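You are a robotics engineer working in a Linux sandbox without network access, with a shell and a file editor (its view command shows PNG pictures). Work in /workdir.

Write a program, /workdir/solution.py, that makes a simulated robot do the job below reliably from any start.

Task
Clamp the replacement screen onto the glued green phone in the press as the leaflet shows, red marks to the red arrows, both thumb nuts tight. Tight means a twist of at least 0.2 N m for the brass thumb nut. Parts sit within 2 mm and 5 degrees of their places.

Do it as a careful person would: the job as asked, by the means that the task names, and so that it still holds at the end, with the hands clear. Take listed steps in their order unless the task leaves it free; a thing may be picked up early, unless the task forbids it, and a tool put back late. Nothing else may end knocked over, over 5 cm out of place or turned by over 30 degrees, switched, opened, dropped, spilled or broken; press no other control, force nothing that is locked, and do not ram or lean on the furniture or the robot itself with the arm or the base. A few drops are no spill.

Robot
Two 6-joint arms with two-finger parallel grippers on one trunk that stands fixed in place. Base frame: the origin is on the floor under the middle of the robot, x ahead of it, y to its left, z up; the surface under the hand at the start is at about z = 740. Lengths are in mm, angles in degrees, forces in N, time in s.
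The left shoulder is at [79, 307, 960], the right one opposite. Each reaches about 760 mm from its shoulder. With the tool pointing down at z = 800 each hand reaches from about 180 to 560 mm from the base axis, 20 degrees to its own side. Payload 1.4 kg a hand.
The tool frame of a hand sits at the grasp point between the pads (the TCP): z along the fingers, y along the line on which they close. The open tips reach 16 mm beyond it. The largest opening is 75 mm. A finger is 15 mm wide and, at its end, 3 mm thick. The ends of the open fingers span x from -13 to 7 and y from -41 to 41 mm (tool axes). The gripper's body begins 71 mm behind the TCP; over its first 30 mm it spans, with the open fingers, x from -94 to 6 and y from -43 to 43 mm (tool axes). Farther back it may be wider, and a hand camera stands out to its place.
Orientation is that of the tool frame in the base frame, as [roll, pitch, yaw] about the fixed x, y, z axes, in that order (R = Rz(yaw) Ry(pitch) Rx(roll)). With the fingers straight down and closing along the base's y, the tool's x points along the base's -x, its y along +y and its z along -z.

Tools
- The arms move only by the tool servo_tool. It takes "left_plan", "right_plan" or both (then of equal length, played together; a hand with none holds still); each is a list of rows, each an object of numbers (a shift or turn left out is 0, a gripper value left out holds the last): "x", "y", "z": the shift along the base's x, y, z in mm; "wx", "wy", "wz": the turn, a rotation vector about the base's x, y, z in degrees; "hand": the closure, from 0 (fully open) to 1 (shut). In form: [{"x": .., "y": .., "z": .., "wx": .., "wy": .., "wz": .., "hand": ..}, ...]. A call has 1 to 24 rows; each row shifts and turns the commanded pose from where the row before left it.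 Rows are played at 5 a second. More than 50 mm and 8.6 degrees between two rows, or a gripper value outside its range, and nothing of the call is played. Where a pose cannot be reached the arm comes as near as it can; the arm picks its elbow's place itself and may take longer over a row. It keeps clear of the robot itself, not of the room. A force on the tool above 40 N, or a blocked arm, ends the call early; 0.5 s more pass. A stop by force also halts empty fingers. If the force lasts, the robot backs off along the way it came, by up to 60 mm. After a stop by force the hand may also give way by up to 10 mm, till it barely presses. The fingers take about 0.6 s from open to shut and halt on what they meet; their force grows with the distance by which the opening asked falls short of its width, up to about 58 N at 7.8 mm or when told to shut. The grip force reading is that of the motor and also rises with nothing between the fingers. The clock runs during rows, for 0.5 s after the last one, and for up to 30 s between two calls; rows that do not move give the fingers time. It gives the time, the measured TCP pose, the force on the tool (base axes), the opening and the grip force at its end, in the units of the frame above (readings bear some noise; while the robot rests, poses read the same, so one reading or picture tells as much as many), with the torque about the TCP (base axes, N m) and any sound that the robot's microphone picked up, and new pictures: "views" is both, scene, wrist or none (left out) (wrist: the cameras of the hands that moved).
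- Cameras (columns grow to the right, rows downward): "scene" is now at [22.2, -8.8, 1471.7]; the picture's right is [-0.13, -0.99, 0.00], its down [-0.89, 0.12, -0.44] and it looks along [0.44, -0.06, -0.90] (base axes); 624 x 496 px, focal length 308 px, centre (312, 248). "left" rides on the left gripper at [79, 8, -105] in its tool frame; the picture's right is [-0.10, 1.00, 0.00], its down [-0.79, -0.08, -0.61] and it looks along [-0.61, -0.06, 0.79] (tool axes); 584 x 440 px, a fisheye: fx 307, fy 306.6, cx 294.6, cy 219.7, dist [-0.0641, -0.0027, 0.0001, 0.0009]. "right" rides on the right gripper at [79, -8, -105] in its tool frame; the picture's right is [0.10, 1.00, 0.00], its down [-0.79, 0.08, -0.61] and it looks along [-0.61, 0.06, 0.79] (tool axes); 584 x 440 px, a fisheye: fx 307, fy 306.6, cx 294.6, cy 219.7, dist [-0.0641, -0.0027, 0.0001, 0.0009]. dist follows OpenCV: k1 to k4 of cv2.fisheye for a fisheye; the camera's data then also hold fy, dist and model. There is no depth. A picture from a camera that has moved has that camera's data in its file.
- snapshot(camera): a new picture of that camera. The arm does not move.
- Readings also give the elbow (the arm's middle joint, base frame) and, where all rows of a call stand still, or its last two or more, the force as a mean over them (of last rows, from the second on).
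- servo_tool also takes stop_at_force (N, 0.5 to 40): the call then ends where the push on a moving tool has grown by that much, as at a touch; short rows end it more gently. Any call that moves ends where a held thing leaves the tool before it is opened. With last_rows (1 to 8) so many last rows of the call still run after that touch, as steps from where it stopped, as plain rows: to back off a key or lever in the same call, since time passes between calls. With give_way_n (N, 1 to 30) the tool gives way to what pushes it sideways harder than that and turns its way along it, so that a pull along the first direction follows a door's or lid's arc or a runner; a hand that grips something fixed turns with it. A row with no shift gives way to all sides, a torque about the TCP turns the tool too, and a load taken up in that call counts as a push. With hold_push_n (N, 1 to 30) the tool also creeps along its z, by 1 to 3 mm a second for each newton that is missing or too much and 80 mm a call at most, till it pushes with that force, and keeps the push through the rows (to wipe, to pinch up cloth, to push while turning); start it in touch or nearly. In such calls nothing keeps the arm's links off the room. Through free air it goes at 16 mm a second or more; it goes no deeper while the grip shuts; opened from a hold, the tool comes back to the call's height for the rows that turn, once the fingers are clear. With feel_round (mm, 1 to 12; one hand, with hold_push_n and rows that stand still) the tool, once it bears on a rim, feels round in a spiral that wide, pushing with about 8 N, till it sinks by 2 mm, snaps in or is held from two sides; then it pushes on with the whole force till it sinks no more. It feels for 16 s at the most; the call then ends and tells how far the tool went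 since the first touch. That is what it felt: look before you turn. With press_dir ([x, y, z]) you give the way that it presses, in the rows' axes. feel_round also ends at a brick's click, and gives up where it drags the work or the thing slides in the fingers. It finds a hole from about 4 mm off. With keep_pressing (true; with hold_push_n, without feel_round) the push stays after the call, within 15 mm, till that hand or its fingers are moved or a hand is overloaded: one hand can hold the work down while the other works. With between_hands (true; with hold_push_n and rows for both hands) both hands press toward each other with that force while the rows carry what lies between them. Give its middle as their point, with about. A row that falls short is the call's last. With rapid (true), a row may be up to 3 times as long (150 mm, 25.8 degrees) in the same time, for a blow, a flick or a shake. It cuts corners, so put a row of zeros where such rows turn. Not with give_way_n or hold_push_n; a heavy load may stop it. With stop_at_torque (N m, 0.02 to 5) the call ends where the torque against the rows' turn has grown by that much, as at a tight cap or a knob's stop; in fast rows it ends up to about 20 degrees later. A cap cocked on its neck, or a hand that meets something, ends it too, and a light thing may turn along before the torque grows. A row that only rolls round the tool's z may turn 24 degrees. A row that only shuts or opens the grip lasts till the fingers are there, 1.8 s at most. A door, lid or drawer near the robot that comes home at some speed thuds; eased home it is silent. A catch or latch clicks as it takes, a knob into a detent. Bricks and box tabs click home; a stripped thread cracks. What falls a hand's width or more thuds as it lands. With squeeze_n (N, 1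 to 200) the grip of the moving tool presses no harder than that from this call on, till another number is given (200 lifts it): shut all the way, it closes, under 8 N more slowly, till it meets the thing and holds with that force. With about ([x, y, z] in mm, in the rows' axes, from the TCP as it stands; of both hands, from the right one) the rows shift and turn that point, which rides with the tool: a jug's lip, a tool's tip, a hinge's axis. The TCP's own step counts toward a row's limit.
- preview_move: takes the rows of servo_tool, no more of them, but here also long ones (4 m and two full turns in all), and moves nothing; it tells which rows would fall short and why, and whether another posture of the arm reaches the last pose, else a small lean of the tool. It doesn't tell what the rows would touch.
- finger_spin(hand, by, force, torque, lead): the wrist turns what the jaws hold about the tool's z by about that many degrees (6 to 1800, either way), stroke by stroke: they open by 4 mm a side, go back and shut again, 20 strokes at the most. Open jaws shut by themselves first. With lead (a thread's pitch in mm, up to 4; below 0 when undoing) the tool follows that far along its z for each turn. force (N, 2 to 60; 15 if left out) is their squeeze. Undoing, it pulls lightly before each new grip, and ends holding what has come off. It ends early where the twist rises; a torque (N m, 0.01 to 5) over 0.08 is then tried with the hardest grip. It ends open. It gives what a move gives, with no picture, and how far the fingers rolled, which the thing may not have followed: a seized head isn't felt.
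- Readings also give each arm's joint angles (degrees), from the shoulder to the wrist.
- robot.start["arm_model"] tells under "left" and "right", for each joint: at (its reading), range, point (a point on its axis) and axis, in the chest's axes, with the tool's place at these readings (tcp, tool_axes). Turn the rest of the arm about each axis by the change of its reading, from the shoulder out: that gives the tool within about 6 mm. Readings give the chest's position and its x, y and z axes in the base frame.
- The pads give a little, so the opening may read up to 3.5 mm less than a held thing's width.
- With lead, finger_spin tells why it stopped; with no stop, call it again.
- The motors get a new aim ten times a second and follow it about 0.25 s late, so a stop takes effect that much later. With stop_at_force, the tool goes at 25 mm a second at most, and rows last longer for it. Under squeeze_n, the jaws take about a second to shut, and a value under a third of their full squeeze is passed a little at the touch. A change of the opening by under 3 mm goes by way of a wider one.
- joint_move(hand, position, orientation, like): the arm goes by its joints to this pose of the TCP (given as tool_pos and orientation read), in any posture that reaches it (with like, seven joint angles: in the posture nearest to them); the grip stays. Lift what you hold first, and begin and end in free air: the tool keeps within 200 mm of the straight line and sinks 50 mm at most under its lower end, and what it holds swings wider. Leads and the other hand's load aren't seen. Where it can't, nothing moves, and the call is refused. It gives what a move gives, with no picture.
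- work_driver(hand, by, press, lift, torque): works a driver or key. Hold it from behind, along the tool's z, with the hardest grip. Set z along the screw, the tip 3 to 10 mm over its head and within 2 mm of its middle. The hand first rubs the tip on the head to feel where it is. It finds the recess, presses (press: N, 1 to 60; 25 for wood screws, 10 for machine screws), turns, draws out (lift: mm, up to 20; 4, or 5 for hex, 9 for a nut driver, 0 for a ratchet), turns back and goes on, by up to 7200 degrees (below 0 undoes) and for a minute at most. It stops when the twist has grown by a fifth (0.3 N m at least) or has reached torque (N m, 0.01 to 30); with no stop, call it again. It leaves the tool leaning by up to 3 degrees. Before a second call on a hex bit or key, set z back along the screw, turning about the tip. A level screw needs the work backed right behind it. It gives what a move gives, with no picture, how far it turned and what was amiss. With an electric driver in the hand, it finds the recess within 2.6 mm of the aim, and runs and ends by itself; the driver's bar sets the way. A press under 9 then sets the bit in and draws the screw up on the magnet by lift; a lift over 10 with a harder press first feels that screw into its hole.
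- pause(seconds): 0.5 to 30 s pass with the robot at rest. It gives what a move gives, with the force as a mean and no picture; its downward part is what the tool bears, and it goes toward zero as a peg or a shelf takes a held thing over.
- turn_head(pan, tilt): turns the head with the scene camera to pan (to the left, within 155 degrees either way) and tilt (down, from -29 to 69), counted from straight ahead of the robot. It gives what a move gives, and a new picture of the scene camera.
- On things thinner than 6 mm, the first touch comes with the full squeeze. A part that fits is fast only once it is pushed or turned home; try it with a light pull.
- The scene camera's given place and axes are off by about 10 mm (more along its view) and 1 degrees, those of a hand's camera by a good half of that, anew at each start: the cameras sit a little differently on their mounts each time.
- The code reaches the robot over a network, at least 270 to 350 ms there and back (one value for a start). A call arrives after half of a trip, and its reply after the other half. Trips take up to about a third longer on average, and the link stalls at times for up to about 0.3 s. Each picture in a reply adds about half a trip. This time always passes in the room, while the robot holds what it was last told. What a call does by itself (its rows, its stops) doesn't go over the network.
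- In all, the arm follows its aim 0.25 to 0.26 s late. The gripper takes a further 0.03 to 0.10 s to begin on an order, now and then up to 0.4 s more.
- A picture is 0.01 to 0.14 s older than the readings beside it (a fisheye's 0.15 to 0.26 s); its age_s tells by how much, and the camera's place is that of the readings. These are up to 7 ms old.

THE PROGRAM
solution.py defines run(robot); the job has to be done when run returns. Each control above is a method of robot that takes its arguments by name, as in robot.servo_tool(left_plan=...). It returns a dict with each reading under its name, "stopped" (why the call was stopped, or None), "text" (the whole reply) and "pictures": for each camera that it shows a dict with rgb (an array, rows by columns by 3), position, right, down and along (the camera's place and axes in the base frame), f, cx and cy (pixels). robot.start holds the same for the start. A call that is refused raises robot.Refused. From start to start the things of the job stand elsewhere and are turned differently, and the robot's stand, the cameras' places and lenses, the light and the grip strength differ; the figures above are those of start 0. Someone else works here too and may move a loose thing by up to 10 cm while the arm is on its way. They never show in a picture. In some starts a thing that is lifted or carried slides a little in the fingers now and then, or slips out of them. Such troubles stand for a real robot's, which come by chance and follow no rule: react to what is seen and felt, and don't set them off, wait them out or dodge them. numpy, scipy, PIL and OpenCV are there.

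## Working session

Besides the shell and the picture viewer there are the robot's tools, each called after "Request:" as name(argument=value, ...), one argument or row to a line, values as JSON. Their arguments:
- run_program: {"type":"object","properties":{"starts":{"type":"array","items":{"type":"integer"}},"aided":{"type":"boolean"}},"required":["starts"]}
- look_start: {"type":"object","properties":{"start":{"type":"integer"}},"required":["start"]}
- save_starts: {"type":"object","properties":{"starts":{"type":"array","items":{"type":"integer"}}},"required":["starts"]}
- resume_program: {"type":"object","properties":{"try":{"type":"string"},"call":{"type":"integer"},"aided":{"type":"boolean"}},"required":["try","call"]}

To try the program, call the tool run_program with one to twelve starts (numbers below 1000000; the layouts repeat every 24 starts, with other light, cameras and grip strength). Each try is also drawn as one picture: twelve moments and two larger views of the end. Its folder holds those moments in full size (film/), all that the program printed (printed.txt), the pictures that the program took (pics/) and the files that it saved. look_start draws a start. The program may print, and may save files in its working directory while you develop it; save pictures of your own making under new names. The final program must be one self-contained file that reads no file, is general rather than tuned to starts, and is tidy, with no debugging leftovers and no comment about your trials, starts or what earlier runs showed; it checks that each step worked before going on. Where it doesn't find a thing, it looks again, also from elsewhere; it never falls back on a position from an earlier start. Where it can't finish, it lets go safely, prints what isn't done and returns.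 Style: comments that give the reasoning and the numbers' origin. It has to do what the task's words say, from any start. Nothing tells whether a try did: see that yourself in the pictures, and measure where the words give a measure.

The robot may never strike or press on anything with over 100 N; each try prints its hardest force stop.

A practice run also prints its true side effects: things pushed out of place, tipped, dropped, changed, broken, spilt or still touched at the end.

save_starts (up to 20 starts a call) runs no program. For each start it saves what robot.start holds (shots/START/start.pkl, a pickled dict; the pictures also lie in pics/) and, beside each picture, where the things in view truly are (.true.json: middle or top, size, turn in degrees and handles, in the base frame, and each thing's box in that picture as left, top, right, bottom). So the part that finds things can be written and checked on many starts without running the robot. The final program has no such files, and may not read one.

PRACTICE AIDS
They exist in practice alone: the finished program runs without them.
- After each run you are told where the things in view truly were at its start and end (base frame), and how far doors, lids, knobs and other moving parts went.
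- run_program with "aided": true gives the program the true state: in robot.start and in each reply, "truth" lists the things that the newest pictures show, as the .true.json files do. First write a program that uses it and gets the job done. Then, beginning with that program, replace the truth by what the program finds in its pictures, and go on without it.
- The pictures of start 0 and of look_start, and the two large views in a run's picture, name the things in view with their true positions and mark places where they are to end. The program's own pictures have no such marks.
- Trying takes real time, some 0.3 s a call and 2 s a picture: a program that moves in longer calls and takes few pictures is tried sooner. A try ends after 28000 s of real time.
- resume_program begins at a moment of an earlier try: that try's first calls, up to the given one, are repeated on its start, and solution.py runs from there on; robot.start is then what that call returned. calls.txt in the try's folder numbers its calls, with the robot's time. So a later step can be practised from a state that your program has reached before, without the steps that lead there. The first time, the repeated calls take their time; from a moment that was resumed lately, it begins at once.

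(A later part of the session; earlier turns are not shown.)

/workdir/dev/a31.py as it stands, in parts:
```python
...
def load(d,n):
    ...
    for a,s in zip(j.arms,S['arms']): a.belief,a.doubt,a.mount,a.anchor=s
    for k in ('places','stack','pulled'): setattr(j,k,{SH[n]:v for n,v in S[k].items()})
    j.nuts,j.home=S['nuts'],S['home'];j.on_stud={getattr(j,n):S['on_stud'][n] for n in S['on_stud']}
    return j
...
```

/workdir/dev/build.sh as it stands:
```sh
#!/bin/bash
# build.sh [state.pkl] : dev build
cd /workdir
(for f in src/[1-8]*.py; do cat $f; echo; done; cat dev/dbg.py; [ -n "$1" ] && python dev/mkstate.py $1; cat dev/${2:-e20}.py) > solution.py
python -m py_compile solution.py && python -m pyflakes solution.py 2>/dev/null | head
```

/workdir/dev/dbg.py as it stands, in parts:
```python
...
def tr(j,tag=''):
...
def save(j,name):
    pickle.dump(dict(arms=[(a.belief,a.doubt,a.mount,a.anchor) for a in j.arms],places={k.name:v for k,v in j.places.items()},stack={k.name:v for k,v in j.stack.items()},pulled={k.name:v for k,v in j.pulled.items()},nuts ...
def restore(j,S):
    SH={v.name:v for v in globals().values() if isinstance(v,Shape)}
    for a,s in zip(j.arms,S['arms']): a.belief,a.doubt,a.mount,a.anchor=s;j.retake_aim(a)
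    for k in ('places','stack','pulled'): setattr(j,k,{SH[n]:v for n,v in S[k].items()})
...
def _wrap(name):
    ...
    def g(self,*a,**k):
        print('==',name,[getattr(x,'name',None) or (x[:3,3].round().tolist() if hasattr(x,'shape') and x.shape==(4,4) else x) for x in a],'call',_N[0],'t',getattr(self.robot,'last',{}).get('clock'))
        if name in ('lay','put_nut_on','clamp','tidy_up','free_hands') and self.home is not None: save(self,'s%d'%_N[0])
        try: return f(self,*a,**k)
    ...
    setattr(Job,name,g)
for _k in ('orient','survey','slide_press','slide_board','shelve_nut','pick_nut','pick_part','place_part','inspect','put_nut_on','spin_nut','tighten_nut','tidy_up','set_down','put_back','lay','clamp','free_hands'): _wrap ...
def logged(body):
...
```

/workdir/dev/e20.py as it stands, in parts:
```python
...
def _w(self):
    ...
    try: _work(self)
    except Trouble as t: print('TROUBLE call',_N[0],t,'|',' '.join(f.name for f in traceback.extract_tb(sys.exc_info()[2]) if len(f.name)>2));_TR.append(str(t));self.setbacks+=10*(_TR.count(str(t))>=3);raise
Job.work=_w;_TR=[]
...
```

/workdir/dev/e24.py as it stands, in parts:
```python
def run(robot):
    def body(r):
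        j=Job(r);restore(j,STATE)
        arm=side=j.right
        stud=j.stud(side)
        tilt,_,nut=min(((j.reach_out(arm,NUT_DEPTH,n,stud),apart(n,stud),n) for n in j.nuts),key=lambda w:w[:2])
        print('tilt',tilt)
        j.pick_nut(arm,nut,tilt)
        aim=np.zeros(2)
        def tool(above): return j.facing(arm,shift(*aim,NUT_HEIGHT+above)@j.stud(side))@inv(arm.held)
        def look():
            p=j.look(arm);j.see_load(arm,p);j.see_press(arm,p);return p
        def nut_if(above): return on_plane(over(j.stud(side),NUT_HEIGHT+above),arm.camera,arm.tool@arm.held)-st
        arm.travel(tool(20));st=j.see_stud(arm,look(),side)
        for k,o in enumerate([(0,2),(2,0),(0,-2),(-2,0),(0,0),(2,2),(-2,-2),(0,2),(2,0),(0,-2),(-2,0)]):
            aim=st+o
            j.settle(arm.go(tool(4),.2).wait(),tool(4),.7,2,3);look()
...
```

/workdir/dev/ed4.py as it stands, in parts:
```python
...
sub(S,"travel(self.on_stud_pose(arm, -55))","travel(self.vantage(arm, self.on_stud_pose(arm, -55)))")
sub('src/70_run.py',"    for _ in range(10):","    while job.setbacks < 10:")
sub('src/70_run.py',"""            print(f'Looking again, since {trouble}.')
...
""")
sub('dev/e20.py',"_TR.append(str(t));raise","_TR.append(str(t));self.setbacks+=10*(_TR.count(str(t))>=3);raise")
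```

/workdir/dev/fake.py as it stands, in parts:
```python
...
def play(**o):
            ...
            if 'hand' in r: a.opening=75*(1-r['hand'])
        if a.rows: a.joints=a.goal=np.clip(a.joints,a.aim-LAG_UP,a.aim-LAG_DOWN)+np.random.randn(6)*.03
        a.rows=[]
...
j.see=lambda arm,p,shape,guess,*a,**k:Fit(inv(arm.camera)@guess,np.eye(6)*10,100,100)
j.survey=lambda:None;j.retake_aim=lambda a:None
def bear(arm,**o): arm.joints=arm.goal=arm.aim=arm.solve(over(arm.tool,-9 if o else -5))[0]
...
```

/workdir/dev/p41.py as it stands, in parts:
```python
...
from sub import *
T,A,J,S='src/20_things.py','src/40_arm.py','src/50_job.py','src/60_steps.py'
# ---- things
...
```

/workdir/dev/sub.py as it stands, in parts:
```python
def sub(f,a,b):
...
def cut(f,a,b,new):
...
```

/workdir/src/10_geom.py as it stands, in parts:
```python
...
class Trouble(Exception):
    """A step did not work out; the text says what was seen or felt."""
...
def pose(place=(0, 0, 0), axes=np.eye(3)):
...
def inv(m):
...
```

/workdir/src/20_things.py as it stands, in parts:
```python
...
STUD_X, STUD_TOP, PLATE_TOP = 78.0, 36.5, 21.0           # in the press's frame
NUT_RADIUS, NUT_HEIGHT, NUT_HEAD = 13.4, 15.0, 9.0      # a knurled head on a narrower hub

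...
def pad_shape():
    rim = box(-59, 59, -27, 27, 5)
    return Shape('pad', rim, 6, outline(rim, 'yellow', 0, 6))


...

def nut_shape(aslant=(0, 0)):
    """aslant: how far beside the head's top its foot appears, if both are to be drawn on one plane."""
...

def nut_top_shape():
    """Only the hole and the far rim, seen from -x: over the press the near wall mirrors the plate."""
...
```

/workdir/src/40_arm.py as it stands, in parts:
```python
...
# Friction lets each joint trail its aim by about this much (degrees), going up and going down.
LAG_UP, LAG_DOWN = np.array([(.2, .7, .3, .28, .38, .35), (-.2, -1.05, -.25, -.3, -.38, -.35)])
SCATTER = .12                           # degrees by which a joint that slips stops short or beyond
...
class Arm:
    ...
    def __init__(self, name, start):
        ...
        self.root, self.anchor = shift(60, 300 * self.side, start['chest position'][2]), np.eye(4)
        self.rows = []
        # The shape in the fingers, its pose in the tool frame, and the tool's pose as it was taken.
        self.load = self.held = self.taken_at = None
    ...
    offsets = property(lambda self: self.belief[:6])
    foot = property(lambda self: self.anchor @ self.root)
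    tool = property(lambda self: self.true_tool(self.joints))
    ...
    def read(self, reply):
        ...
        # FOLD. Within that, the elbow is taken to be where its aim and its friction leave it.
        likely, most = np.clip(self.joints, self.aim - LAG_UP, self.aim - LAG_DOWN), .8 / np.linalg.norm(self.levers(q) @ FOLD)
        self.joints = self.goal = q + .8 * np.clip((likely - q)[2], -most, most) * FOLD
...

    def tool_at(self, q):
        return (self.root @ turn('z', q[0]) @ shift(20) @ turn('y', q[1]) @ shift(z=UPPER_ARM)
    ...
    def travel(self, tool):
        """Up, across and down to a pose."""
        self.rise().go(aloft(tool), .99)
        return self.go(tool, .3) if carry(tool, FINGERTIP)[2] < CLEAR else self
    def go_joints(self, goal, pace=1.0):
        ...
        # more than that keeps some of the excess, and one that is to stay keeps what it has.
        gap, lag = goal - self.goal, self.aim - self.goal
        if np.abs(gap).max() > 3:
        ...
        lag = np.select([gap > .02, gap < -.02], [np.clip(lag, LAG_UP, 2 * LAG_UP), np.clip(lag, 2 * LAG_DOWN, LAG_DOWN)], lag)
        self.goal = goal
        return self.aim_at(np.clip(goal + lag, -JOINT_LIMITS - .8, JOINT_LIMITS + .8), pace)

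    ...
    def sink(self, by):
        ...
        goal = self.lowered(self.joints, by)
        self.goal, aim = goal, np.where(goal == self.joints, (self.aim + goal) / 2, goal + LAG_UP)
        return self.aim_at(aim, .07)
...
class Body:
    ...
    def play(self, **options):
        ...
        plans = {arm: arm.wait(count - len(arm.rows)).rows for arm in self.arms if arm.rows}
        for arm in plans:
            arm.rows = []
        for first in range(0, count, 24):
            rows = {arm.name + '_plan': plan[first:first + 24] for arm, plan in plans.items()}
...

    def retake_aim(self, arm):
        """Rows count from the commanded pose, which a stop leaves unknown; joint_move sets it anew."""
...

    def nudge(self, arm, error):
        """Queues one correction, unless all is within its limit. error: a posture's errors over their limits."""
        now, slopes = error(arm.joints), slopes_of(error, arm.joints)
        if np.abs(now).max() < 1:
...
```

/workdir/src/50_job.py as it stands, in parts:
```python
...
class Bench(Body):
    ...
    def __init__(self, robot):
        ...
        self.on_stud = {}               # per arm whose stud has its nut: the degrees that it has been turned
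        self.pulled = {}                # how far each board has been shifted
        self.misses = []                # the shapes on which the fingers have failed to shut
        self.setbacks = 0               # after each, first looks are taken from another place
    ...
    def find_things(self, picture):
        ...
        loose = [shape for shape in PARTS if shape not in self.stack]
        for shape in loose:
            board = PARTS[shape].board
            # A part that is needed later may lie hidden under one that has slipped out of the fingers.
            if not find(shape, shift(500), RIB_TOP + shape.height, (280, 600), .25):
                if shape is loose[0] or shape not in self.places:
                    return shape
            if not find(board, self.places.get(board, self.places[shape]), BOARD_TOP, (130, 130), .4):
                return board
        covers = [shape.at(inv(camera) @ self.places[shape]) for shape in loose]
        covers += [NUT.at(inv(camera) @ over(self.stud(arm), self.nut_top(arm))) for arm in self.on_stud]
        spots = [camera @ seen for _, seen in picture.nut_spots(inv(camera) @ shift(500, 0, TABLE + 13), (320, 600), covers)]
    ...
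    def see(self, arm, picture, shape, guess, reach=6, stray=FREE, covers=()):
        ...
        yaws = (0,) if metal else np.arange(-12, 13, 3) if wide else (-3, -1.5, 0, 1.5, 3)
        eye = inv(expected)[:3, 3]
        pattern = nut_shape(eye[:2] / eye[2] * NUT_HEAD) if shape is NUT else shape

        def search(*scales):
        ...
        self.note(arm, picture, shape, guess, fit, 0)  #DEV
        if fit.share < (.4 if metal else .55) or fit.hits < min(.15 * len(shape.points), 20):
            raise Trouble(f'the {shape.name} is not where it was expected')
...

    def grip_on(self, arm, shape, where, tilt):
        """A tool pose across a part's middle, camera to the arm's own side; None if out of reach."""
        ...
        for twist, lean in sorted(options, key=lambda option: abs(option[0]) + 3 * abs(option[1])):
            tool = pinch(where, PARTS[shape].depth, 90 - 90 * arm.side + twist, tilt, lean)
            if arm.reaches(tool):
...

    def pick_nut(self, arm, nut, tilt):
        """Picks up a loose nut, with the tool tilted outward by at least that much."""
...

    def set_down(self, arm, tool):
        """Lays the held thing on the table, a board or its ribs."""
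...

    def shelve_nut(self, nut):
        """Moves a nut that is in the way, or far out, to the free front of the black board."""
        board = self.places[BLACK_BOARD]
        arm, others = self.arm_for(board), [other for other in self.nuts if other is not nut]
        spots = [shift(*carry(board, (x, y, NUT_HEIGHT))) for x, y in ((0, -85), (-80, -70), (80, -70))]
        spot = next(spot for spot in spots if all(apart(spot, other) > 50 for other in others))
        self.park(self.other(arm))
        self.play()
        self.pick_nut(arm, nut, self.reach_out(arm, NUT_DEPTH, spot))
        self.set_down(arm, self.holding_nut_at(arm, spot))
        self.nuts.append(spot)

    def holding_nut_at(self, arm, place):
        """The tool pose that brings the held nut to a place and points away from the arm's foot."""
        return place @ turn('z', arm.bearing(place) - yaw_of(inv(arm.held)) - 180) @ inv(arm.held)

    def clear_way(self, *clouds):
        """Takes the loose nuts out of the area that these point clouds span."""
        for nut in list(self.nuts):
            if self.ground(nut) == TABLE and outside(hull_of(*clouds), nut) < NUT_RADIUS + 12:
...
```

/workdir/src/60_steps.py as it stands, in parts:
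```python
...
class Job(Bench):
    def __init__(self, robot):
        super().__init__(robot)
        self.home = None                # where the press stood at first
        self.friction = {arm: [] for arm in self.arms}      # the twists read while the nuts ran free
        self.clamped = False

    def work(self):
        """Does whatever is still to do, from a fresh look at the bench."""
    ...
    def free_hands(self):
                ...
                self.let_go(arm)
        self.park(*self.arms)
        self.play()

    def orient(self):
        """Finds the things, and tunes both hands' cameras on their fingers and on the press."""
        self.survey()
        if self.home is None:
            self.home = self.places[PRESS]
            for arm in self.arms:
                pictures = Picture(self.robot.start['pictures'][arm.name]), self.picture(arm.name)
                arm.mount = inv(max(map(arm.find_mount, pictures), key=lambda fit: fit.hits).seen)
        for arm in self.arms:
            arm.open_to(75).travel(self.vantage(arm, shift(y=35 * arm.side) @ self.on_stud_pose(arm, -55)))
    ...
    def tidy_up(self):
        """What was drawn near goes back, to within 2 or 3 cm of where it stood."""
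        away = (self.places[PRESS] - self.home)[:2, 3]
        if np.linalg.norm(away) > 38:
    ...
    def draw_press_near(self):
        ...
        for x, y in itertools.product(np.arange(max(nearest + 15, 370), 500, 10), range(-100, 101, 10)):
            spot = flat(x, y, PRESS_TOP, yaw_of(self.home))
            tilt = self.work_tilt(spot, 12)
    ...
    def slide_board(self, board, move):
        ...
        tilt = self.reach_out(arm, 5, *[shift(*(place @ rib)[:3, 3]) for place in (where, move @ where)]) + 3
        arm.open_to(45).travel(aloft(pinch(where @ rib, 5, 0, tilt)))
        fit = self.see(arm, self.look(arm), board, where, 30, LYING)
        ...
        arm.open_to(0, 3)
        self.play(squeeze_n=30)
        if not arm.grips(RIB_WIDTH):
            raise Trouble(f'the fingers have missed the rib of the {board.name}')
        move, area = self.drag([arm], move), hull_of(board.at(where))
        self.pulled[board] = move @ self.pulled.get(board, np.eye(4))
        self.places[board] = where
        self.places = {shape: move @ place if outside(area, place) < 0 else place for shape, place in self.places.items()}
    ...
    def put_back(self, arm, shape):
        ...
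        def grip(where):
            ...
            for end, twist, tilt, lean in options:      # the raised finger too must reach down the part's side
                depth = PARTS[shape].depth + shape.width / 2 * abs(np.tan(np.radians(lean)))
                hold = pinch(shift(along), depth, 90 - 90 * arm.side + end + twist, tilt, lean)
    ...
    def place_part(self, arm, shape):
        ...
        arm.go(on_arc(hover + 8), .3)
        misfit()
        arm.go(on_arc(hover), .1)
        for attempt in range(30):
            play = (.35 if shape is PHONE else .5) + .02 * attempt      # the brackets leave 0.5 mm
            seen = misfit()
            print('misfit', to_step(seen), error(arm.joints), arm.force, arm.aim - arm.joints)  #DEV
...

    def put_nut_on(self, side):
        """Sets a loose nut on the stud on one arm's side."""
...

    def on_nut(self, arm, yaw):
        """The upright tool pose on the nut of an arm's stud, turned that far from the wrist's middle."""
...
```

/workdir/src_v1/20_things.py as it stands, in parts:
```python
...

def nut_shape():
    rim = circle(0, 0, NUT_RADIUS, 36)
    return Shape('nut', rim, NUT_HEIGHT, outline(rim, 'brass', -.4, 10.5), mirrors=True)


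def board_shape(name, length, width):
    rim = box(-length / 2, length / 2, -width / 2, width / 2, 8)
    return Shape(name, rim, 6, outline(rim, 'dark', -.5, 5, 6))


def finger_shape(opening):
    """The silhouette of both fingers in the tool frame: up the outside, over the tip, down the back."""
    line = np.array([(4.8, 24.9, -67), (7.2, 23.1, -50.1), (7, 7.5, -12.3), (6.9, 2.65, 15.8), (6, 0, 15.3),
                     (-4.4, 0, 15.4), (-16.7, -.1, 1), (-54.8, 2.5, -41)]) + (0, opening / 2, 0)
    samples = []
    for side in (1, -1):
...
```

View /workdir/view/a.png

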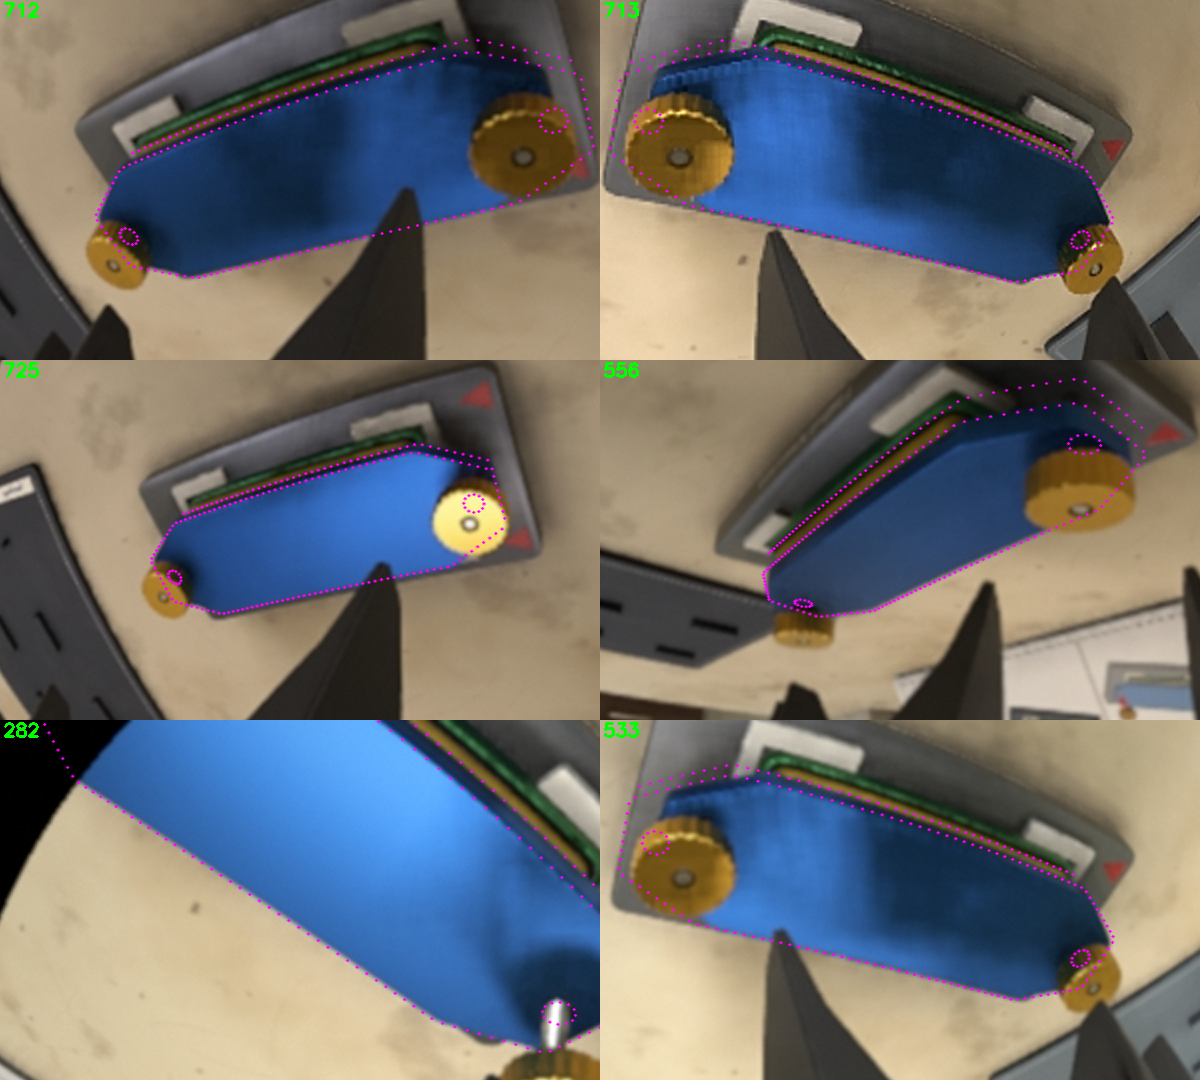

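```bash
cd /workdir && cp -r src src_v5 && cat > dev/p42.py <<'E'
from sub import *
A,J,S,T='src/40_arm.py','src/50_job.py','src/60_steps.py','src/20_things.py'
# ---- aims of both hands, droop
sub(A,'''LAG_UP, LAG_DOWN = np.array([(.2, .7, .3, .28, .38, .35), (-.2, -1.05, -.25, -.3, -.38, -.35)])''','''LAGS = np.array([(.2, .7, .3, .28, .38, .35), (-.2, -1.05, -.25, -.3, -.38, -.35)])''')
sub(A,'''        self.rows = []
        # The shape''','''        self.rows, self.droop = [], 0.0
        # The shape''')
sub(A,'''    foot = property''','''    lags = property(lambda self: LAGS + (0, self.droop, 0, 0, 0, 0))
    foot = property''')
sub(A,'''np.clip(self.joints, self.aim - LAG_UP, self.aim - LAG_DOWN), .8''','''np.clip(self.joints, *self.aim - self.lags), .8''')
sub(A,'''    def tool_at(self, q):''','''    def note_droop(self):
        """In free air the shoulder trails by one of its two lags; the weight that it bears shifts both."""
        excess = min((self.aim - self.joints - self.lags)[:, 1], key=abs)
        self.droop = np.clip(self.droop + .6 * excess, -.7, .7)

    def tool_at(self, q):''')
cut(A,'''        gap, lag = goal - self.goal''','''        self.goal = goal
''','''        gap, lag, (up, down) = goal - self.goal, self.aim - self.goal, self.lags
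        if np.abs(gap).max() > 3:
            lag = np.clip(lag, down, up)
        lag = np.select([gap > .02, gap < -.02], [np.clip(lag, up, up + LAGS[0]), np.clip(lag, down + LAGS[1], down)], lag)
''')
sub(A,'goal + LAG_UP)','goal + self.lags[0])')
sub(A,'''        """Up, across and down to a pose."""
        self.rise().go(aloft(tool), .99)''','''        """Up, across and down to a pose; with a load at half pace, so that it is never flung."""
        self.rise().go(aloft(tool), .5 if self.load else .99)''')
sub(A,'''                for arm in plans:
                    self.retake_aim(arm)
''','''                self.retake_aims()
''')
cut(A,'    def retake_aim(self, arm):','    def nudge','''    def retake_aims(self):
        """Rows count from the commanded poses, which a stop leaves unknown; joint_move sets them anew."""
        for arm in self.arms:
            arm.aim, tool = arm.joints, arm.tool_at(arm.joints)
            angles = Rotation.from_matrix(tool[:3, :3]).as_euler('xyz', degrees=True)
            try:
                self.take(self.robot.joint_move(hand=arm.name, position=tool[:3, 3].tolist(), orientation=angles.tolist()))
            except self.robot.Refused:
                pass    # the reading is within a few millimetres of it, which settle makes up for

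''')
sub(A,'''        now, slopes = error(arm.joints)''','''        arm.note_droop()
        now, slopes = error(arm.joints)''')
sub(S,'''        misfit()
        arm.go(on_arc(hover), .1)
        for attempt in range(30):
            play = (.35 if shape is PHONE else .5) + .02 * attempt ''','''        misfit()
        arm.note_droop()
        arm.go(on_arc(hover), .1)
        for attempt in range(45):
            play = (.35 if shape is PHONE else .5) + .01 * attempt ''')
# ---- pad
sub(T,'''    rim = box(-59, 59, -27, 27, 5)
    return Shape('pad\'''','''    rim = box(-58.4, 58.4, -26.7, 26.7, 5)
    return Shape('pad\'''')
sub(J,'''    def grip_on(self''','''    def depth_on(self, shape, where):
        """On the stack the fingertips have to stay 2 mm over the phone, which is wider than the pad."""
        on_stack = shape is PAD and self.ground(where) > PRESS_TOP
        return PARTS[shape].depth - 1.1 * on_stack

    def grip_on(self''')
sub(J,'pinch(where, PARTS[shape].depth, 90','pinch(where, self.depth_on(shape, where), 90')
sub(S,'depth = PARTS[shape].depth + shape.width','depth = self.depth_on(shape, where) + shape.width')
# ---- press with the plate on
sub(J,'''if fit.share < (.4 if metal else .55) or''','''if fit.share < (.4 if metal or PLATE in self.stack else .55) or''')
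# ---- boards
sub(J,'''        self.pulled = {}                # how far each board has been shifted
''','''        self.homes = {}                 # where the press or a board stood before it was drawn near
        self.fumbled = 0                # how many nuts have been taken up and not set down as planned
''')
cut(J,'''        for shape in loose:
            board''','''        covers = [shape.at(inv(camera)''','''        for shape in loose:
            # A part that is needed later may lie hidden under one that has slipped out of the fingers.
            if not find(shape, shift(500), RIB_TOP + shape.height, (280, 600), .25):
                if shape is loose[0] or shape not in self.places:
                    return shape
        for shape in (PHONE, PAD):
            board = PARTS[shape].board
            if not find(board, self.places.get(board, self.places[shape]), BOARD_TOP, (130, 130), .4):
                return board
''')
sub(S,'''        self.home = None                # where the press stood at first
''','')
sub(S,'''        self.clamped = False

''','''        self.tuned = self.clamped = False

''')
sub(S,'''        if self.home is None:
            self.home = self.places[PRESS]
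            for arm in self.arms:
                pictures = Picture(self.robot.start['pictures'][arm.name]), self.picture(arm.name)
                arm.mount = inv(max(map(arm.find_mount, pictures), key=lambda fit: fit.hits).seen)
''','''        if not self.tuned:
            for arm in self.arms:
                pictures = Picture(self.robot.start['pictures'][arm.name]), self.picture(arm.name)
                arm.mount = inv(max(map(arm.find_mount, pictures), key=lambda fit: fit.hits).seen)
            self.tuned = True
''')
sub(S,'''        self.park(*self.arms)
        self.play()
        for arm in self.arms:
            arm.open_to(45).travel(aloft(tool(arm)))''','''        self.homes.setdefault(PRESS, self.places[PRESS])
        self.park(*self.arms)
        self.play()
        for arm in self.arms:
            arm.open_to(50).travel(aloft(tool(arm)))''')
cut(S,'''        away = (self.places[PRESS] - self.home)''','''        self.park(*self.arms)''','''        for shape, home in reversed(self.homes.items()):
            away = apart(self.places[shape], home)
            if away > 35:
                move = shift(*(home - self.places[shape])[:2, 3] * (1 - 15 / away))
                self.slide_press(move @ self.places[PRESS]) if shape is PRESS else self.slide_board(shape, move)
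''')
sub(S,'yaw_of(self.home))','yaw_of(self.homes.get(PRESS, press)))')
sub(S,'''        arm.open_to(45).travel(aloft(pinch(where @ rib, 5, 0, tilt)))''','''        self.homes.setdefault(board, where)
        self.park(self.other(arm))
        arm.open_to(45).travel(aloft(pinch(where @ rib, 5, 0, tilt)))''')
sub(S,'''        self.play(squeeze_n=30)
        if not arm.grips(RIB_WIDTH)''','''        self.play(squeeze_n=45)
        if not arm.grips(RIB_WIDTH)''')
sub(S,'''        self.pulled[board] = move @ self.pulled.get(board, np.eye(4))
''','')
# ---- nuts
sub(T,'''NUT_RADIUS, NUT_HEIGHT, NUT_HEAD = 13.4, 15.0, 9.0      # a knurled head on a narrower hub''','''NUT_HEIGHT, NUT_HEAD, NUT_RADIUS, HUB_RADIUS = 15.0, 9.0, 13.4, 6.0     # a knurled head on a narrower hub''')
cut(T,'def nut_shape(','def nut_top_shape','''def nut_shape():
    rim = circle(0, 0, NUT_RADIUS, 36)
    return Shape('nut', rim, NUT_HEIGHT, outline(rim, 'brass', -.4, NUT_HEAD) + outline(circle(0, 0, 3, 8), 'dark'))


def nut_silhouette(lie, eye):
    """How a nut with this pose appears from there, drawn on the plane z = 0."""
    head, hub = (hull_of(shadow(carry(lie, [(x, y, z) for x, y in circle(0, 0, radius, 36) for z in (0, -height)]), eye))
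                 for radius, height in ((NUT_RADIUS, NUT_HEAD), (HUB_RADIUS, NUT_HEIGHT)))
    samples = [sample for one, other in ((head, hub), (hub, head)) for sample in outline(one[:, 0], 'brass', spacing=1.5)
               if outside(other, shift(*sample[:2])) > 0]
    return Shape('nut', head[:, 0], NUT_HEIGHT, samples)


''')
sub(J,'''        eye = inv(expected)[:3, 3]
        pattern = nut_shape(eye[:2] / eye[2] * NUT_HEAD) if shape is NUT else shape
''','''        pattern = nut_silhouette(np.eye(4), inv(expected)[:3, 3]) if shape is NUT else shape
''')
cut(J,'    def pick_nut(','    def set_down','''    def find_nut(self, arm, nut, tilt=0, twists=(0, 45, -45, 90, -90)):
        """Brings the open hand over a loose nut, turned by the first of these angles that leaves room
        for the fingers and tilted by at least that much. Gives the nut's pose, so turned, and the tilt."""
        def crowding(twist):
            fingers = [nut @ turn('z', arm.bearing(nut) + twist) @ shift(y=aside) for aside in (-26, 26)]
            return not arm.reaches(pinch(nut, NUT_DEPTH, arm.bearing(nut) + twist, tilt)), max(nut[2, 3] - NUT_HEAD, *map(self.ground, fingers))

        where, twist = nut, min(twists, key=crowding)
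        arm.open_to(45)
        for above, reach in ((60, 45), (18, 8)):
            tilt = max(tilt, self.nut_tilt(arm, where))
            tool = over(pinch(where, NUT_DEPTH, arm.bearing(where) + twist, tilt), above)
            arm.travel(self.vantage(arm, tool)) if reach > 10 else arm.go(tool, .5)
            where = self.see_nut(arm, self.look(arm), level(where, nut[2, 3]), reach)
        return where @ turn('z', arm.bearing(where) + twist), tilt

    def nut_tilt(self, arm, *places):
        tilt = self.reach_out(arm, NUT_DEPTH, *places)
        if tilt == np.inf:
            raise Trouble('a nut lies out of reach')
        return tilt

    def pick_nut(self, arm, nut, tilt, depth=NUT_DEPTH):
        where, tilt = self.find_nut(arm, nut, tilt)
        self.fumbled += 1
        # Tilted fingers touch with their near corner, which has to come abreast of the nut's middle.
        self.grasp(arm, pinch(where @ shift(5 * np.sin(np.radians(tilt))), depth, 0, tilt), NUT, where, 50)
        self.nuts = [other for other in self.nuts if other is not nut]

''')
cut(J,'    def shelve_nut(','    def holding_nut_at','''    def shelve_nut(self, nut):
        """Moves a nut to the free front of a board, well away from the press. Gives its new pose."""
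        boards = [self.places[board] for board in [BLACK_BOARD] + [GREY_BOARD] * (SCREEN in self.stack)]
        board = min(boards, key=lambda board: apart(self.arm_for(board).foot, nut))
        arm, others = self.arm_for(board), [other for other in self.nuts if other is not nut]
        spots = [shift(*carry(board, (x, -78, NUT_HEIGHT))) for x in (-65, 0, 65)]
        spot = max(spots, key=lambda spot: (all(apart(spot, other) > 50 for other in others), apart(spot, self.places[PRESS])))
        if apart(nut, spot) < 15:
            return nut
        self.park(self.other(arm))
        self.play()
        # This deep the fingers also get hold of the head of a nut that lies hub up.
        self.pick_nut(arm, nut, self.nut_tilt(arm, spot), NUT_HEIGHT - 4 if self.fumbled else NUT_DEPTH)
        self.set_down(arm, self.holding_nut_at(arm, spot))
        self.fumbled -= 1
        self.nuts.append(spot)
        return spot

''')
cut(S,'    def put_nut_on(','    def on_nut(','''    def tip_nut_over(self, nut):
        """Tells whether a nut stood on its rim; if so, the shut fingers have tipped it onto its hub."""
        arm = self.arm_for(nut)
        self.park(self.other(arm))
        arm.open_to(75).travel(self.vantage(arm, pinch(nut, -60, arm.bearing(nut), self.nut_tilt(arm, nut))))
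        picture, plane = self.look(arm), inv(arm.camera) @ nut

        def search(lie):
            return picture.search(nut_silhouette(lie, inv(plane)[:3, 3]), plane, (45, 45), (0,), 1, covers=arm.covers())

        on_rim = shift(-NUT_HEAD / 2, 0, NUT_RADIUS - NUT_HEIGHT) @ turn('y', -90)      # its hub points along x
        score, seen, yaw = max(((*search(turn('z', yaw) @ on_rim), yaw) for yaw in range(0, 360, 10)), key=lambda hit: hit[0])
        print('rim', picture.n, score, search(np.eye(4))[0], yaw)  #DEV
        if score < max(search(np.eye(4))[0], .5):
            return False
        ends = [shift(*carry(arm.camera @ seen @ turn('z', yaw), (x, 0, 0))) for x in (-24, 10)]
        start, end = (pinch(place, -5, arm.bearing(place), self.nut_tilt(arm, *ends)) for place in ends)
        self.settle(arm.open_to(0).travel(start).wait(), start, 3, 1.5)
        arm.go(end, .08).rise()
        self.play()
        return True

    def hub_is_up(self, nut):
        """Mirroring brass hides the hub from the camera, so the fingers feel how wide the nut's top is."""
        arm = self.arm_for(nut)
        where, tilt = self.find_nut(arm, over(nut, NUT_HEAD - NUT_HEIGHT))
        for depth in (1, 3.5, 6, 8.5):
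            tool = pinch(level(where, nut[2, 3]), depth, 0, tilt)
            self.settle(arm.go(tool, .15).wait(), tool, 2, 1)
            arm.open_to(0, 3)
            self.play(squeeze_n=15)
            width = arm.opening
            print('felt', depth, width)  #DEV
            arm.open_to(45, 3)
            if width > HUB_RADIUS:
                return width < HUB_RADIUS + NUT_RADIUS
        raise Trouble('the fingers have missed a nut')

    def turn_nut_over(self, nut):
        """Rolls a nut onto its rim and, with a new grip, onto its hub. The hand can tilt by 47 degrees
        one way and 36 the other before it meets the board; the nut falls the rest of each quarter turn."""
        arm = self.arm_for(nut)
        where, _ = self.find_nut(arm, over(nut, NUT_HEAD - NUT_HEIGHT), twists=(-90 * arm.side,))
        heights = NUT_HEAD / 2, NUT_RADIUS, NUT_HEIGHT - NUT_HEAD / 2       # of the head's middle, in turn

        def tool(height, tilt):     # the tool tilts about that middle
            return level(where, BOARD_TOP + height) @ turn('y', 47 - tilt) @ pinch(shift(3), 2.5, 0, 47)

        def roll(height, first, last):
            for tilt in np.linspace(first, last, 15):
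                arm.go(tool(height, tilt))

        roll(22, 0, 47)
        for before, after in zip(heights, heights[1:]):
            self.settle(arm.go(tool(before, 47), .1).wait(), tool(before, 47), 2, 1)
            arm.open_to(0, 3)
            self.play(squeeze_n=50)
            print('rolling', arm.opening, arm.force, self.picture(arm.name).n)  #DEV
            if not arm.grips(NUT.width):
                raise Trouble('the fingers have missed a nut')
            arm.go(tool(22, 47), .15)
            roll(22, 47, -36)
            self.settle(arm.go(tool(after + 1, -36), .08).wait(), tool(after + 1, -36), 3, 1.5, 3)
            print('rolled', arm.opening, arm.force, self.picture(arm.name).n, tr(self))  #DEV
            arm.slacken().open_to(45, 3)
            # The fingers stay round a nut that stands on its rim, so that it can't roll off.
            roll(after + 3, -36, 47 if after == NUT_RADIUS else 0)
        arm.rise()
        self.play()

    def right_nut(self, nut):
        """A nut that has fallen may lie any way up. Gives its pose, once it is known to be upright."""
        if self.tip_nut_over(nut):
            raise Trouble('a nut had to be tipped off its rim')
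        if self.nut_tilt(self.arm_for(nut), nut) > 9:
            nut = self.shelve_nut(nut)
        if self.hub_is_up(nut):
            self.turn_nut_over(self.shelve_nut(nut))
            raise Trouble('a nut had to be turned over')
        return nut

    def put_nut_on(self, side):
        """Sets a loose nut on the stud on one arm's side."""
        self.draw_press_near()
        stud = self.stud(side)

        def easiest(nuts):
            return min(((self.reach_out(arm, NUT_DEPTH, nut, stud), arm, nut) for arm in self.arms for nut in nuts),
                       key=lambda way: (way[0], way[1] is not side, apart(way[2], stud)))

        nut = easiest(self.nuts)[2]
        if self.fumbled:
            nut = self.right_nut(nut)
        if easiest([nut])[0] > 25:
            nut = self.shelve_nut(nut)
        arm = easiest([nut])[1]
        self.park(self.other(arm))
        self.pick_nut(arm, nut, self.nut_tilt(arm, nut, stud))
        self.slip_nut_on(arm, side)
        picture = self.look(arm)
        self.see_press(arm, picture, 20)
        self.see_nut(arm, picture, over(self.stud(side), NUT_HEIGHT - NUT_SLIDE), 4, NUT_TOP)
        self.on_stud[side] = 0
        self.fumbled -= 1

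    def see_stud(self, arm, picture, side):
        """Ties an arm to the place where it sees a stud stand out of the plate."""
        hole = over(self.stud(side), PLATE_TOP - STUD_TOP)
        edge = hole @ turn('z', direction(arm.camera, hole) - 90) @ shift(y=-4)
        seen = arm.camera @ self.see(arm, picture, STUD, edge @ turn('x', 90), 8, UPRIGHT).seen
        arm.anchor = shift(*-edge[:2, :2] @ on_plane(edge, arm.camera, seen)) @ arm.anchor

    def slip_nut_on(self, arm, side):
        """One camera can't tell a higher nut from a farther one, so the last 3 mm are felt for."""
        def tool(above):
            return self.holding_nut_at(arm, over(self.stud(side), NUT_HEIGHT + above))

        def sunk():
            return (tool(0) - arm.tool)[2, 3]

        def look():
            picture = self.look(arm)
            self.see_load(arm, picture, 8)
            return picture

        arm.travel(tool(20))
        self.see_press(arm, look(), 25)
        for aside in [(0, 0)] * 3 + [*circle(0, 0, 1, 4), *circle(0, 0, 1.5, 5)]:
            arm.go(tool(10), .2)
            self.see_stud(arm, look(), side)
            self.settle(arm, shift(*aside) @ tool(5), .6, 2)
            self.bear_down(arm)
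            print('rest', sunk(), (arm.tool @ arm.held - self.stud(side))[:2, 3], arm.force)  #DEV
            if sunk() < 6:      # it rests on the stud's tip, which tells how high it sits in the fingers
                if sunk() < 4:
                    arm.held = inv(arm.tool) @ over(arm.tool @ arm.held, sunk())
                self.bear_down(arm, feel_round=12)
            look()
            # It also sinks if its hub slides down beside the stud, but then it is over 9 mm aside.
            beside = on_plane(over(self.stud(side), NUT_HEIGHT - NUT_SLIDE), arm.camera, arm.tool @ arm.held)
            print('hop', sunk(), beside, arm.force)  #DEV
            if sunk() > 6 and np.linalg.norm(beside) < 5.5:
                self.let_go(arm)
            arm.rise()
            self.play()
            self.retake_aims()
            if not arm.load:
                return
        raise Trouble('a nut would not go onto its stud')

''')
sub('src/70_run.py','< 10','< 25')
D='dev/dbg.py'
sub(D,"pulled={k.name:v for k,v in j.pulled.items()}","homes={k.name:v for k,v in j.homes.items()},fumbled=j.fumbled")
sub(D,",home=j.home","")
sub(D,"=s;j.retake_aim(a)","=s\n    j.retake_aims();j.tuned=True;j.fumbled=S.get('fumbled',1);S.setdefault('homes',{'press':S.get('home')})")
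sub(D,"'stack','pulled')","'stack','homes')")
sub(D,"j.nuts,j.home=S['nuts'],S['home']","j.nuts=S['nuts']")
sub(D,"self.home is not None","self.tuned")
sub(D,"'clamp','free_hands'): _wrap","'clamp','free_hands','tip_nut_over','hub_is_up','turn_nut_over'): _wrap")
sub('dev/e20.py','self.home is None','not self.tuned');sub('dev/e20.py','10*(_TR.count(str(t))>=3)',"25*(_TR.count(str(t))>=4)")
sub('dev/a31.py',"for k in ('places','stack','pulled')","for k in ('places','stack')");sub('dev/a31.py',"j.nuts,j.home=S['nuts'],S['home']","j.tuned=True;j.nuts=S['nuts']")
sub('dev/fake.py','a.aim-LAG_UP,a.aim-LAG_DOWN','*a.aim-LAGS');sub('dev/fake.py','j.retake_aim=lambda a:None','j.retake_aims=lambda:None')
E
cd dev && python3 p42.py && cd .. && dev/build.sh && python3 dev/fake.py 2>&1 | grep -vE "^(misfit|drag|spin|lowered| [0-9])" | tail -20
```

```text
put 0.29204559326171875
RESULT phone [-0.  0.  0.  0.  0.  0.]
RESULT screen [-0. -0.  0.  0.  0.  0.]
RESULT pad [-0. -0. -0.  0.  0.  0.]
RESULT pad [-0. -0.  0.  0.  0.  0.]
RESULT plate [-0.  0.  0.  0.  0.  0.]
rest 0.16094468117876204 [-0.42  0.19] [ 0.5  0.3 -0.6]
hop 9.000004668233828 [-0.42  0.2 ] [ 0.5  0.3 -0.6]
rest 0.34370252364249154 [0.02 0.12] [ 0.5  0.3 -0.6]
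hop 9.000002752243972 [0.02 0.11] [ 0.5  0.3 -0.6]
the nuts do not stay tight
5.822218418121338
```

```bash
cd /workdir && cat > dev/mk25.py <<'E'
import textwrap
s=open('/workdir/src/60_steps.py').read();f=textwrap.dedent(s[s.index('    def turn_nut_over'):s.index('    def right_nut')])
f=f.replace('def turn_nut_over(self, nut)','def upset(self, nut, n)').replace('over(nut, NUT_HEAD - NUT_HEIGHT)','nut').replace('zip(heights, heights[1:])','zip(heights[::-1], heights[::-1][1:1+n])').replace('47 if after == NUT_RADIUS else 0','47 if after == NUT_RADIUS and n>1 else 0')
open('/workdir/dev/e25.py','w').write(f+'''
def body(r):
    j=Job(r);j.free_hands();j.orient()
    def near(p): return min(j.nuts,key=lambda n:apart(n,p))
    spot=j.shelve_nut(near(j.right.foot));j.fumbled=1
    for n in (2,1):
        print('== UPSET',n)
        try: upset(j,j.shelve_nut(near(spot)),n)
        except Trouble as t: print('TROUBLE',t)
        for k in range(4):
            j.free_hands();j.orient()
            try: j.right_nut(near(spot));print('UPRIGHT');break
            except Trouble as t: print('TROUBLE',t)
run=logged(body)
''')
E
python3 dev/mk25.py && dev/build.sh "" e25
```

```text
(no output)
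```

Request:
run_program(
  starts=[1,12,14,8],
  aided=true,
)

```text
start 1: the program ran to its end; ended at 362 s after 149 calls; force stops 0; side effects: sp nut1 is still touched; picture: runs/040_start1/film.png
truly, at the start (base frame, mm): glued green phone middle [486.0, 288.0, 757.0], turned -70.0 degrees; replacement screen middle [576.0, 322.0, 754.0], turned -70.0 degrees; yellow rubber pad middle [572.0, -336.0, 756.0], turned -100.0 degrees; blue pressure plate middle [659.0, -350.0, 757.0], turned -100.0 degrees; brass thumb nut middle [399.0, -197.0, 747.0], turned -81.0 degrees; brass thumb nut middle [382.0, -411.0, 747.0], turned 89.0 degrees; screen press base middle [565.0, -20.0, 765.0], turned -90.0 degrees; grey screen board middle [529.0, 304.0, 746.0], turned -70.0 degrees; black press board middle [576.0, -336.0, 747.0], turned -100.0 degrees
truly, at the end (base frame, mm): glued green phone middle [486.0, 288.0, 757.0], turned -70.0 degrees; replacement screen middle [576.0, 322.0, 754.0], turned -70.0 degrees; yellow rubber pad middle [576.0, -341.0, 756.0], turned -109.0 degrees; blue pressure plate middle [659.0, -351.0, 757.0], turned -99.0 degrees; brass thumb nut middle [399.0, -197.0, 747.0], turned -81.0 degrees; brass thumb nut middle [485.0, -427.0, 754.0], turned 90.0 degrees; black press board middle [576.0, -337.0, 747.0], turned -99.0 degrees; grey screen board middle [529.0, 304.0, 746.0], turned -70.0 degrees; screen press base middle [565.0, -20.0, 765.0], turned -90.0 degrees; white stock carton middle [910.0, -550.0, 770.0], turned -87.0 degrees
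ok

start 12: the program ran to its end; ended at 32 s after 12 calls; force stops 0; side effects: none; picture: runs/040_start12/film.png
truly, at the start (base frame, mm): glued green phone middle [513.0, 319.0, 757.0], turned -125.0 degrees; replacement screen middle [591.0, 263.0, 754.0], turned -125.0 degrees; yellow rubber pad middle [450.0, -256.0, 756.0], turned -89.0 degrees; blue pressure plate middle [538.0, -254.0, 757.0], turned -89.0 degrees; brass thumb nut middle [651.0, -134.0, 747.0], turned 48.0 degrees; brass thumb nut middle [391.0, -109.0, 747.0], turned -13.0 degrees; screen press base middle [515.0, 30.0, 765.0], turned -90.0 degrees; grey screen board middle [550.0, 292.0, 746.0], turned -125.0 degrees; black press board middle [454.0, -256.0, 747.0], turned -89.0 degrees
truly, at the end (base frame, mm): glued green phone middle [513.0, 319.0, 757.0], turned -125.0 degrees; replacement screen middle [591.0, 263.0, 754.0], turned -125.0 degrees; yellow rubber pad middle [450.0, -256.0, 756.0], turned -89.0 degrees; blue pressure plate middle [538.0, -254.0, 757.0], turned -89.0 degrees; brass thumb nut middle [651.0, -134.0, 747.0], turned 48.0 degrees; brass thumb nut middle [412.0, -45.0, 747.0], turned -10.0 degrees; black press board middle [454.0, -256.0, 747.0], turned -89.0 degrees; screen press base middle [515.0, 30.0, 765.0], turned -90.0 degrees; grey screen board middle [550.0, 292.0, 746.0], turned -125.0 degrees
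FAIL Trouble('the nut is not where it was expected')

start 14: the program ran to its end; ended at 353 s after 141 calls; force stops 0; side effects: sp nut1 is still touched; picture: runs/040_start14/film.png
truly, at the start (base frame, mm): glued green phone middle [444.0, 286.0, 757.0], turned -110.0 degrees; replacement screen middle [534.0, 252.0, 754.0], turned -110.0 degrees; yellow rubber pad middle [525.0, -329.0, 756.0], turned -99.0 degrees; blue pressure plate middle [612.0, -343.0, 757.0], turned -99.0 degrees; brass thumb nut middle [347.0, -83.0, 747.0], turned 46.0 degrees; brass thumb nut middle [340.0, -234.0, 747.0], turned 178.0 degrees; screen press base middle [515.0, -20.0, 765.0], turned -90.0 degrees; grey screen board middle [487.0, 270.0, 746.0], turned -110.0 degrees; black press board middle [529.0, -329.0, 747.0], turned -99.0 degrees
truly, at the end (base frame, mm): glued green phone middle [444.0, 286.0, 757.0], turned -110.0 degrees; replacement screen middle [534.0, 252.0, 754.0], turned -110.0 degrees; yellow rubber pad middle [529.0, -332.0, 756.0], turned -104.0 degrees; blue pressure plate middle [613.0, -342.0, 757.0], turned -99.0 degrees; brass thumb nut middle [347.0, -83.0, 747.0], turned 46.0 degrees; brass thumb nut middle [440.0, -406.0, 753.0], turned 153.0 degrees; black press board middle [531.0, -329.0, 747.0], turned -99.0 degrees; grey screen board middle [487.0, 270.0, 746.0], turned -110.0 degrees; screen press base middle [515.0, -20.0, 765.0], turned -90.0 degrees; white stock carton middle [860.0, -550.0, 770.0], turned -87.0 degrees
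ok

start 8: the program ran to its end; ended at 288 s after 116 calls; force stops 0; side effects: sp nut0 is still touched; picture: runs/040_start8/film.png
truly, at the start (base frame, mm): glued green phone middle [461.0, 229.0, 757.0], turned -125.0 degrees; replacement screen middle [539.0, 173.0, 754.0], turned -125.0 degrees; yellow rubber pad middle [450.0, -442.0, 756.0], turned -82.0 degrees; blue pressure plate middle [538.0, -430.0, 757.0], turned -82.0 degrees; brass thumb nut middle [335.0, -89.0, 747.0], turned -75.0 degrees; brass thumb nut middle [632.0, -384.0, 747.0], turned -91.0 degrees; black press board middle [454.0, -441.0, 747.0], turned -82.0 degrees; grey screen board middle [498.0, 202.0, 746.0], turned -125.0 degrees
truly, at the end (base frame, mm): glued green phone middle [461.0, 229.0, 757.0], turned -125.0 degrees; replacement screen middle [539.0, 173.0, 754.0], turned -125.0 degrees; yellow rubber pad middle [442.0, -437.0, 756.0], turned -66.0 degrees; blue pressure plate middle [537.0, -430.0, 757.0], turned -82.0 degrees; brass thumb nut middle [412.0, -496.0, 753.0], turned -108.0 degrees; brass thumb nut middle [632.0, -384.0, 747.0], turned -91.0 degrees; black press board middle [454.0, -442.0, 747.0], turned -82.0 degrees; screen press base middle [515.0, -120.0, 765.0], turned -90.0 degrees; grey screen board middle [498.0, 202.0, 746.0], turned -125.0 degrees
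ok
```

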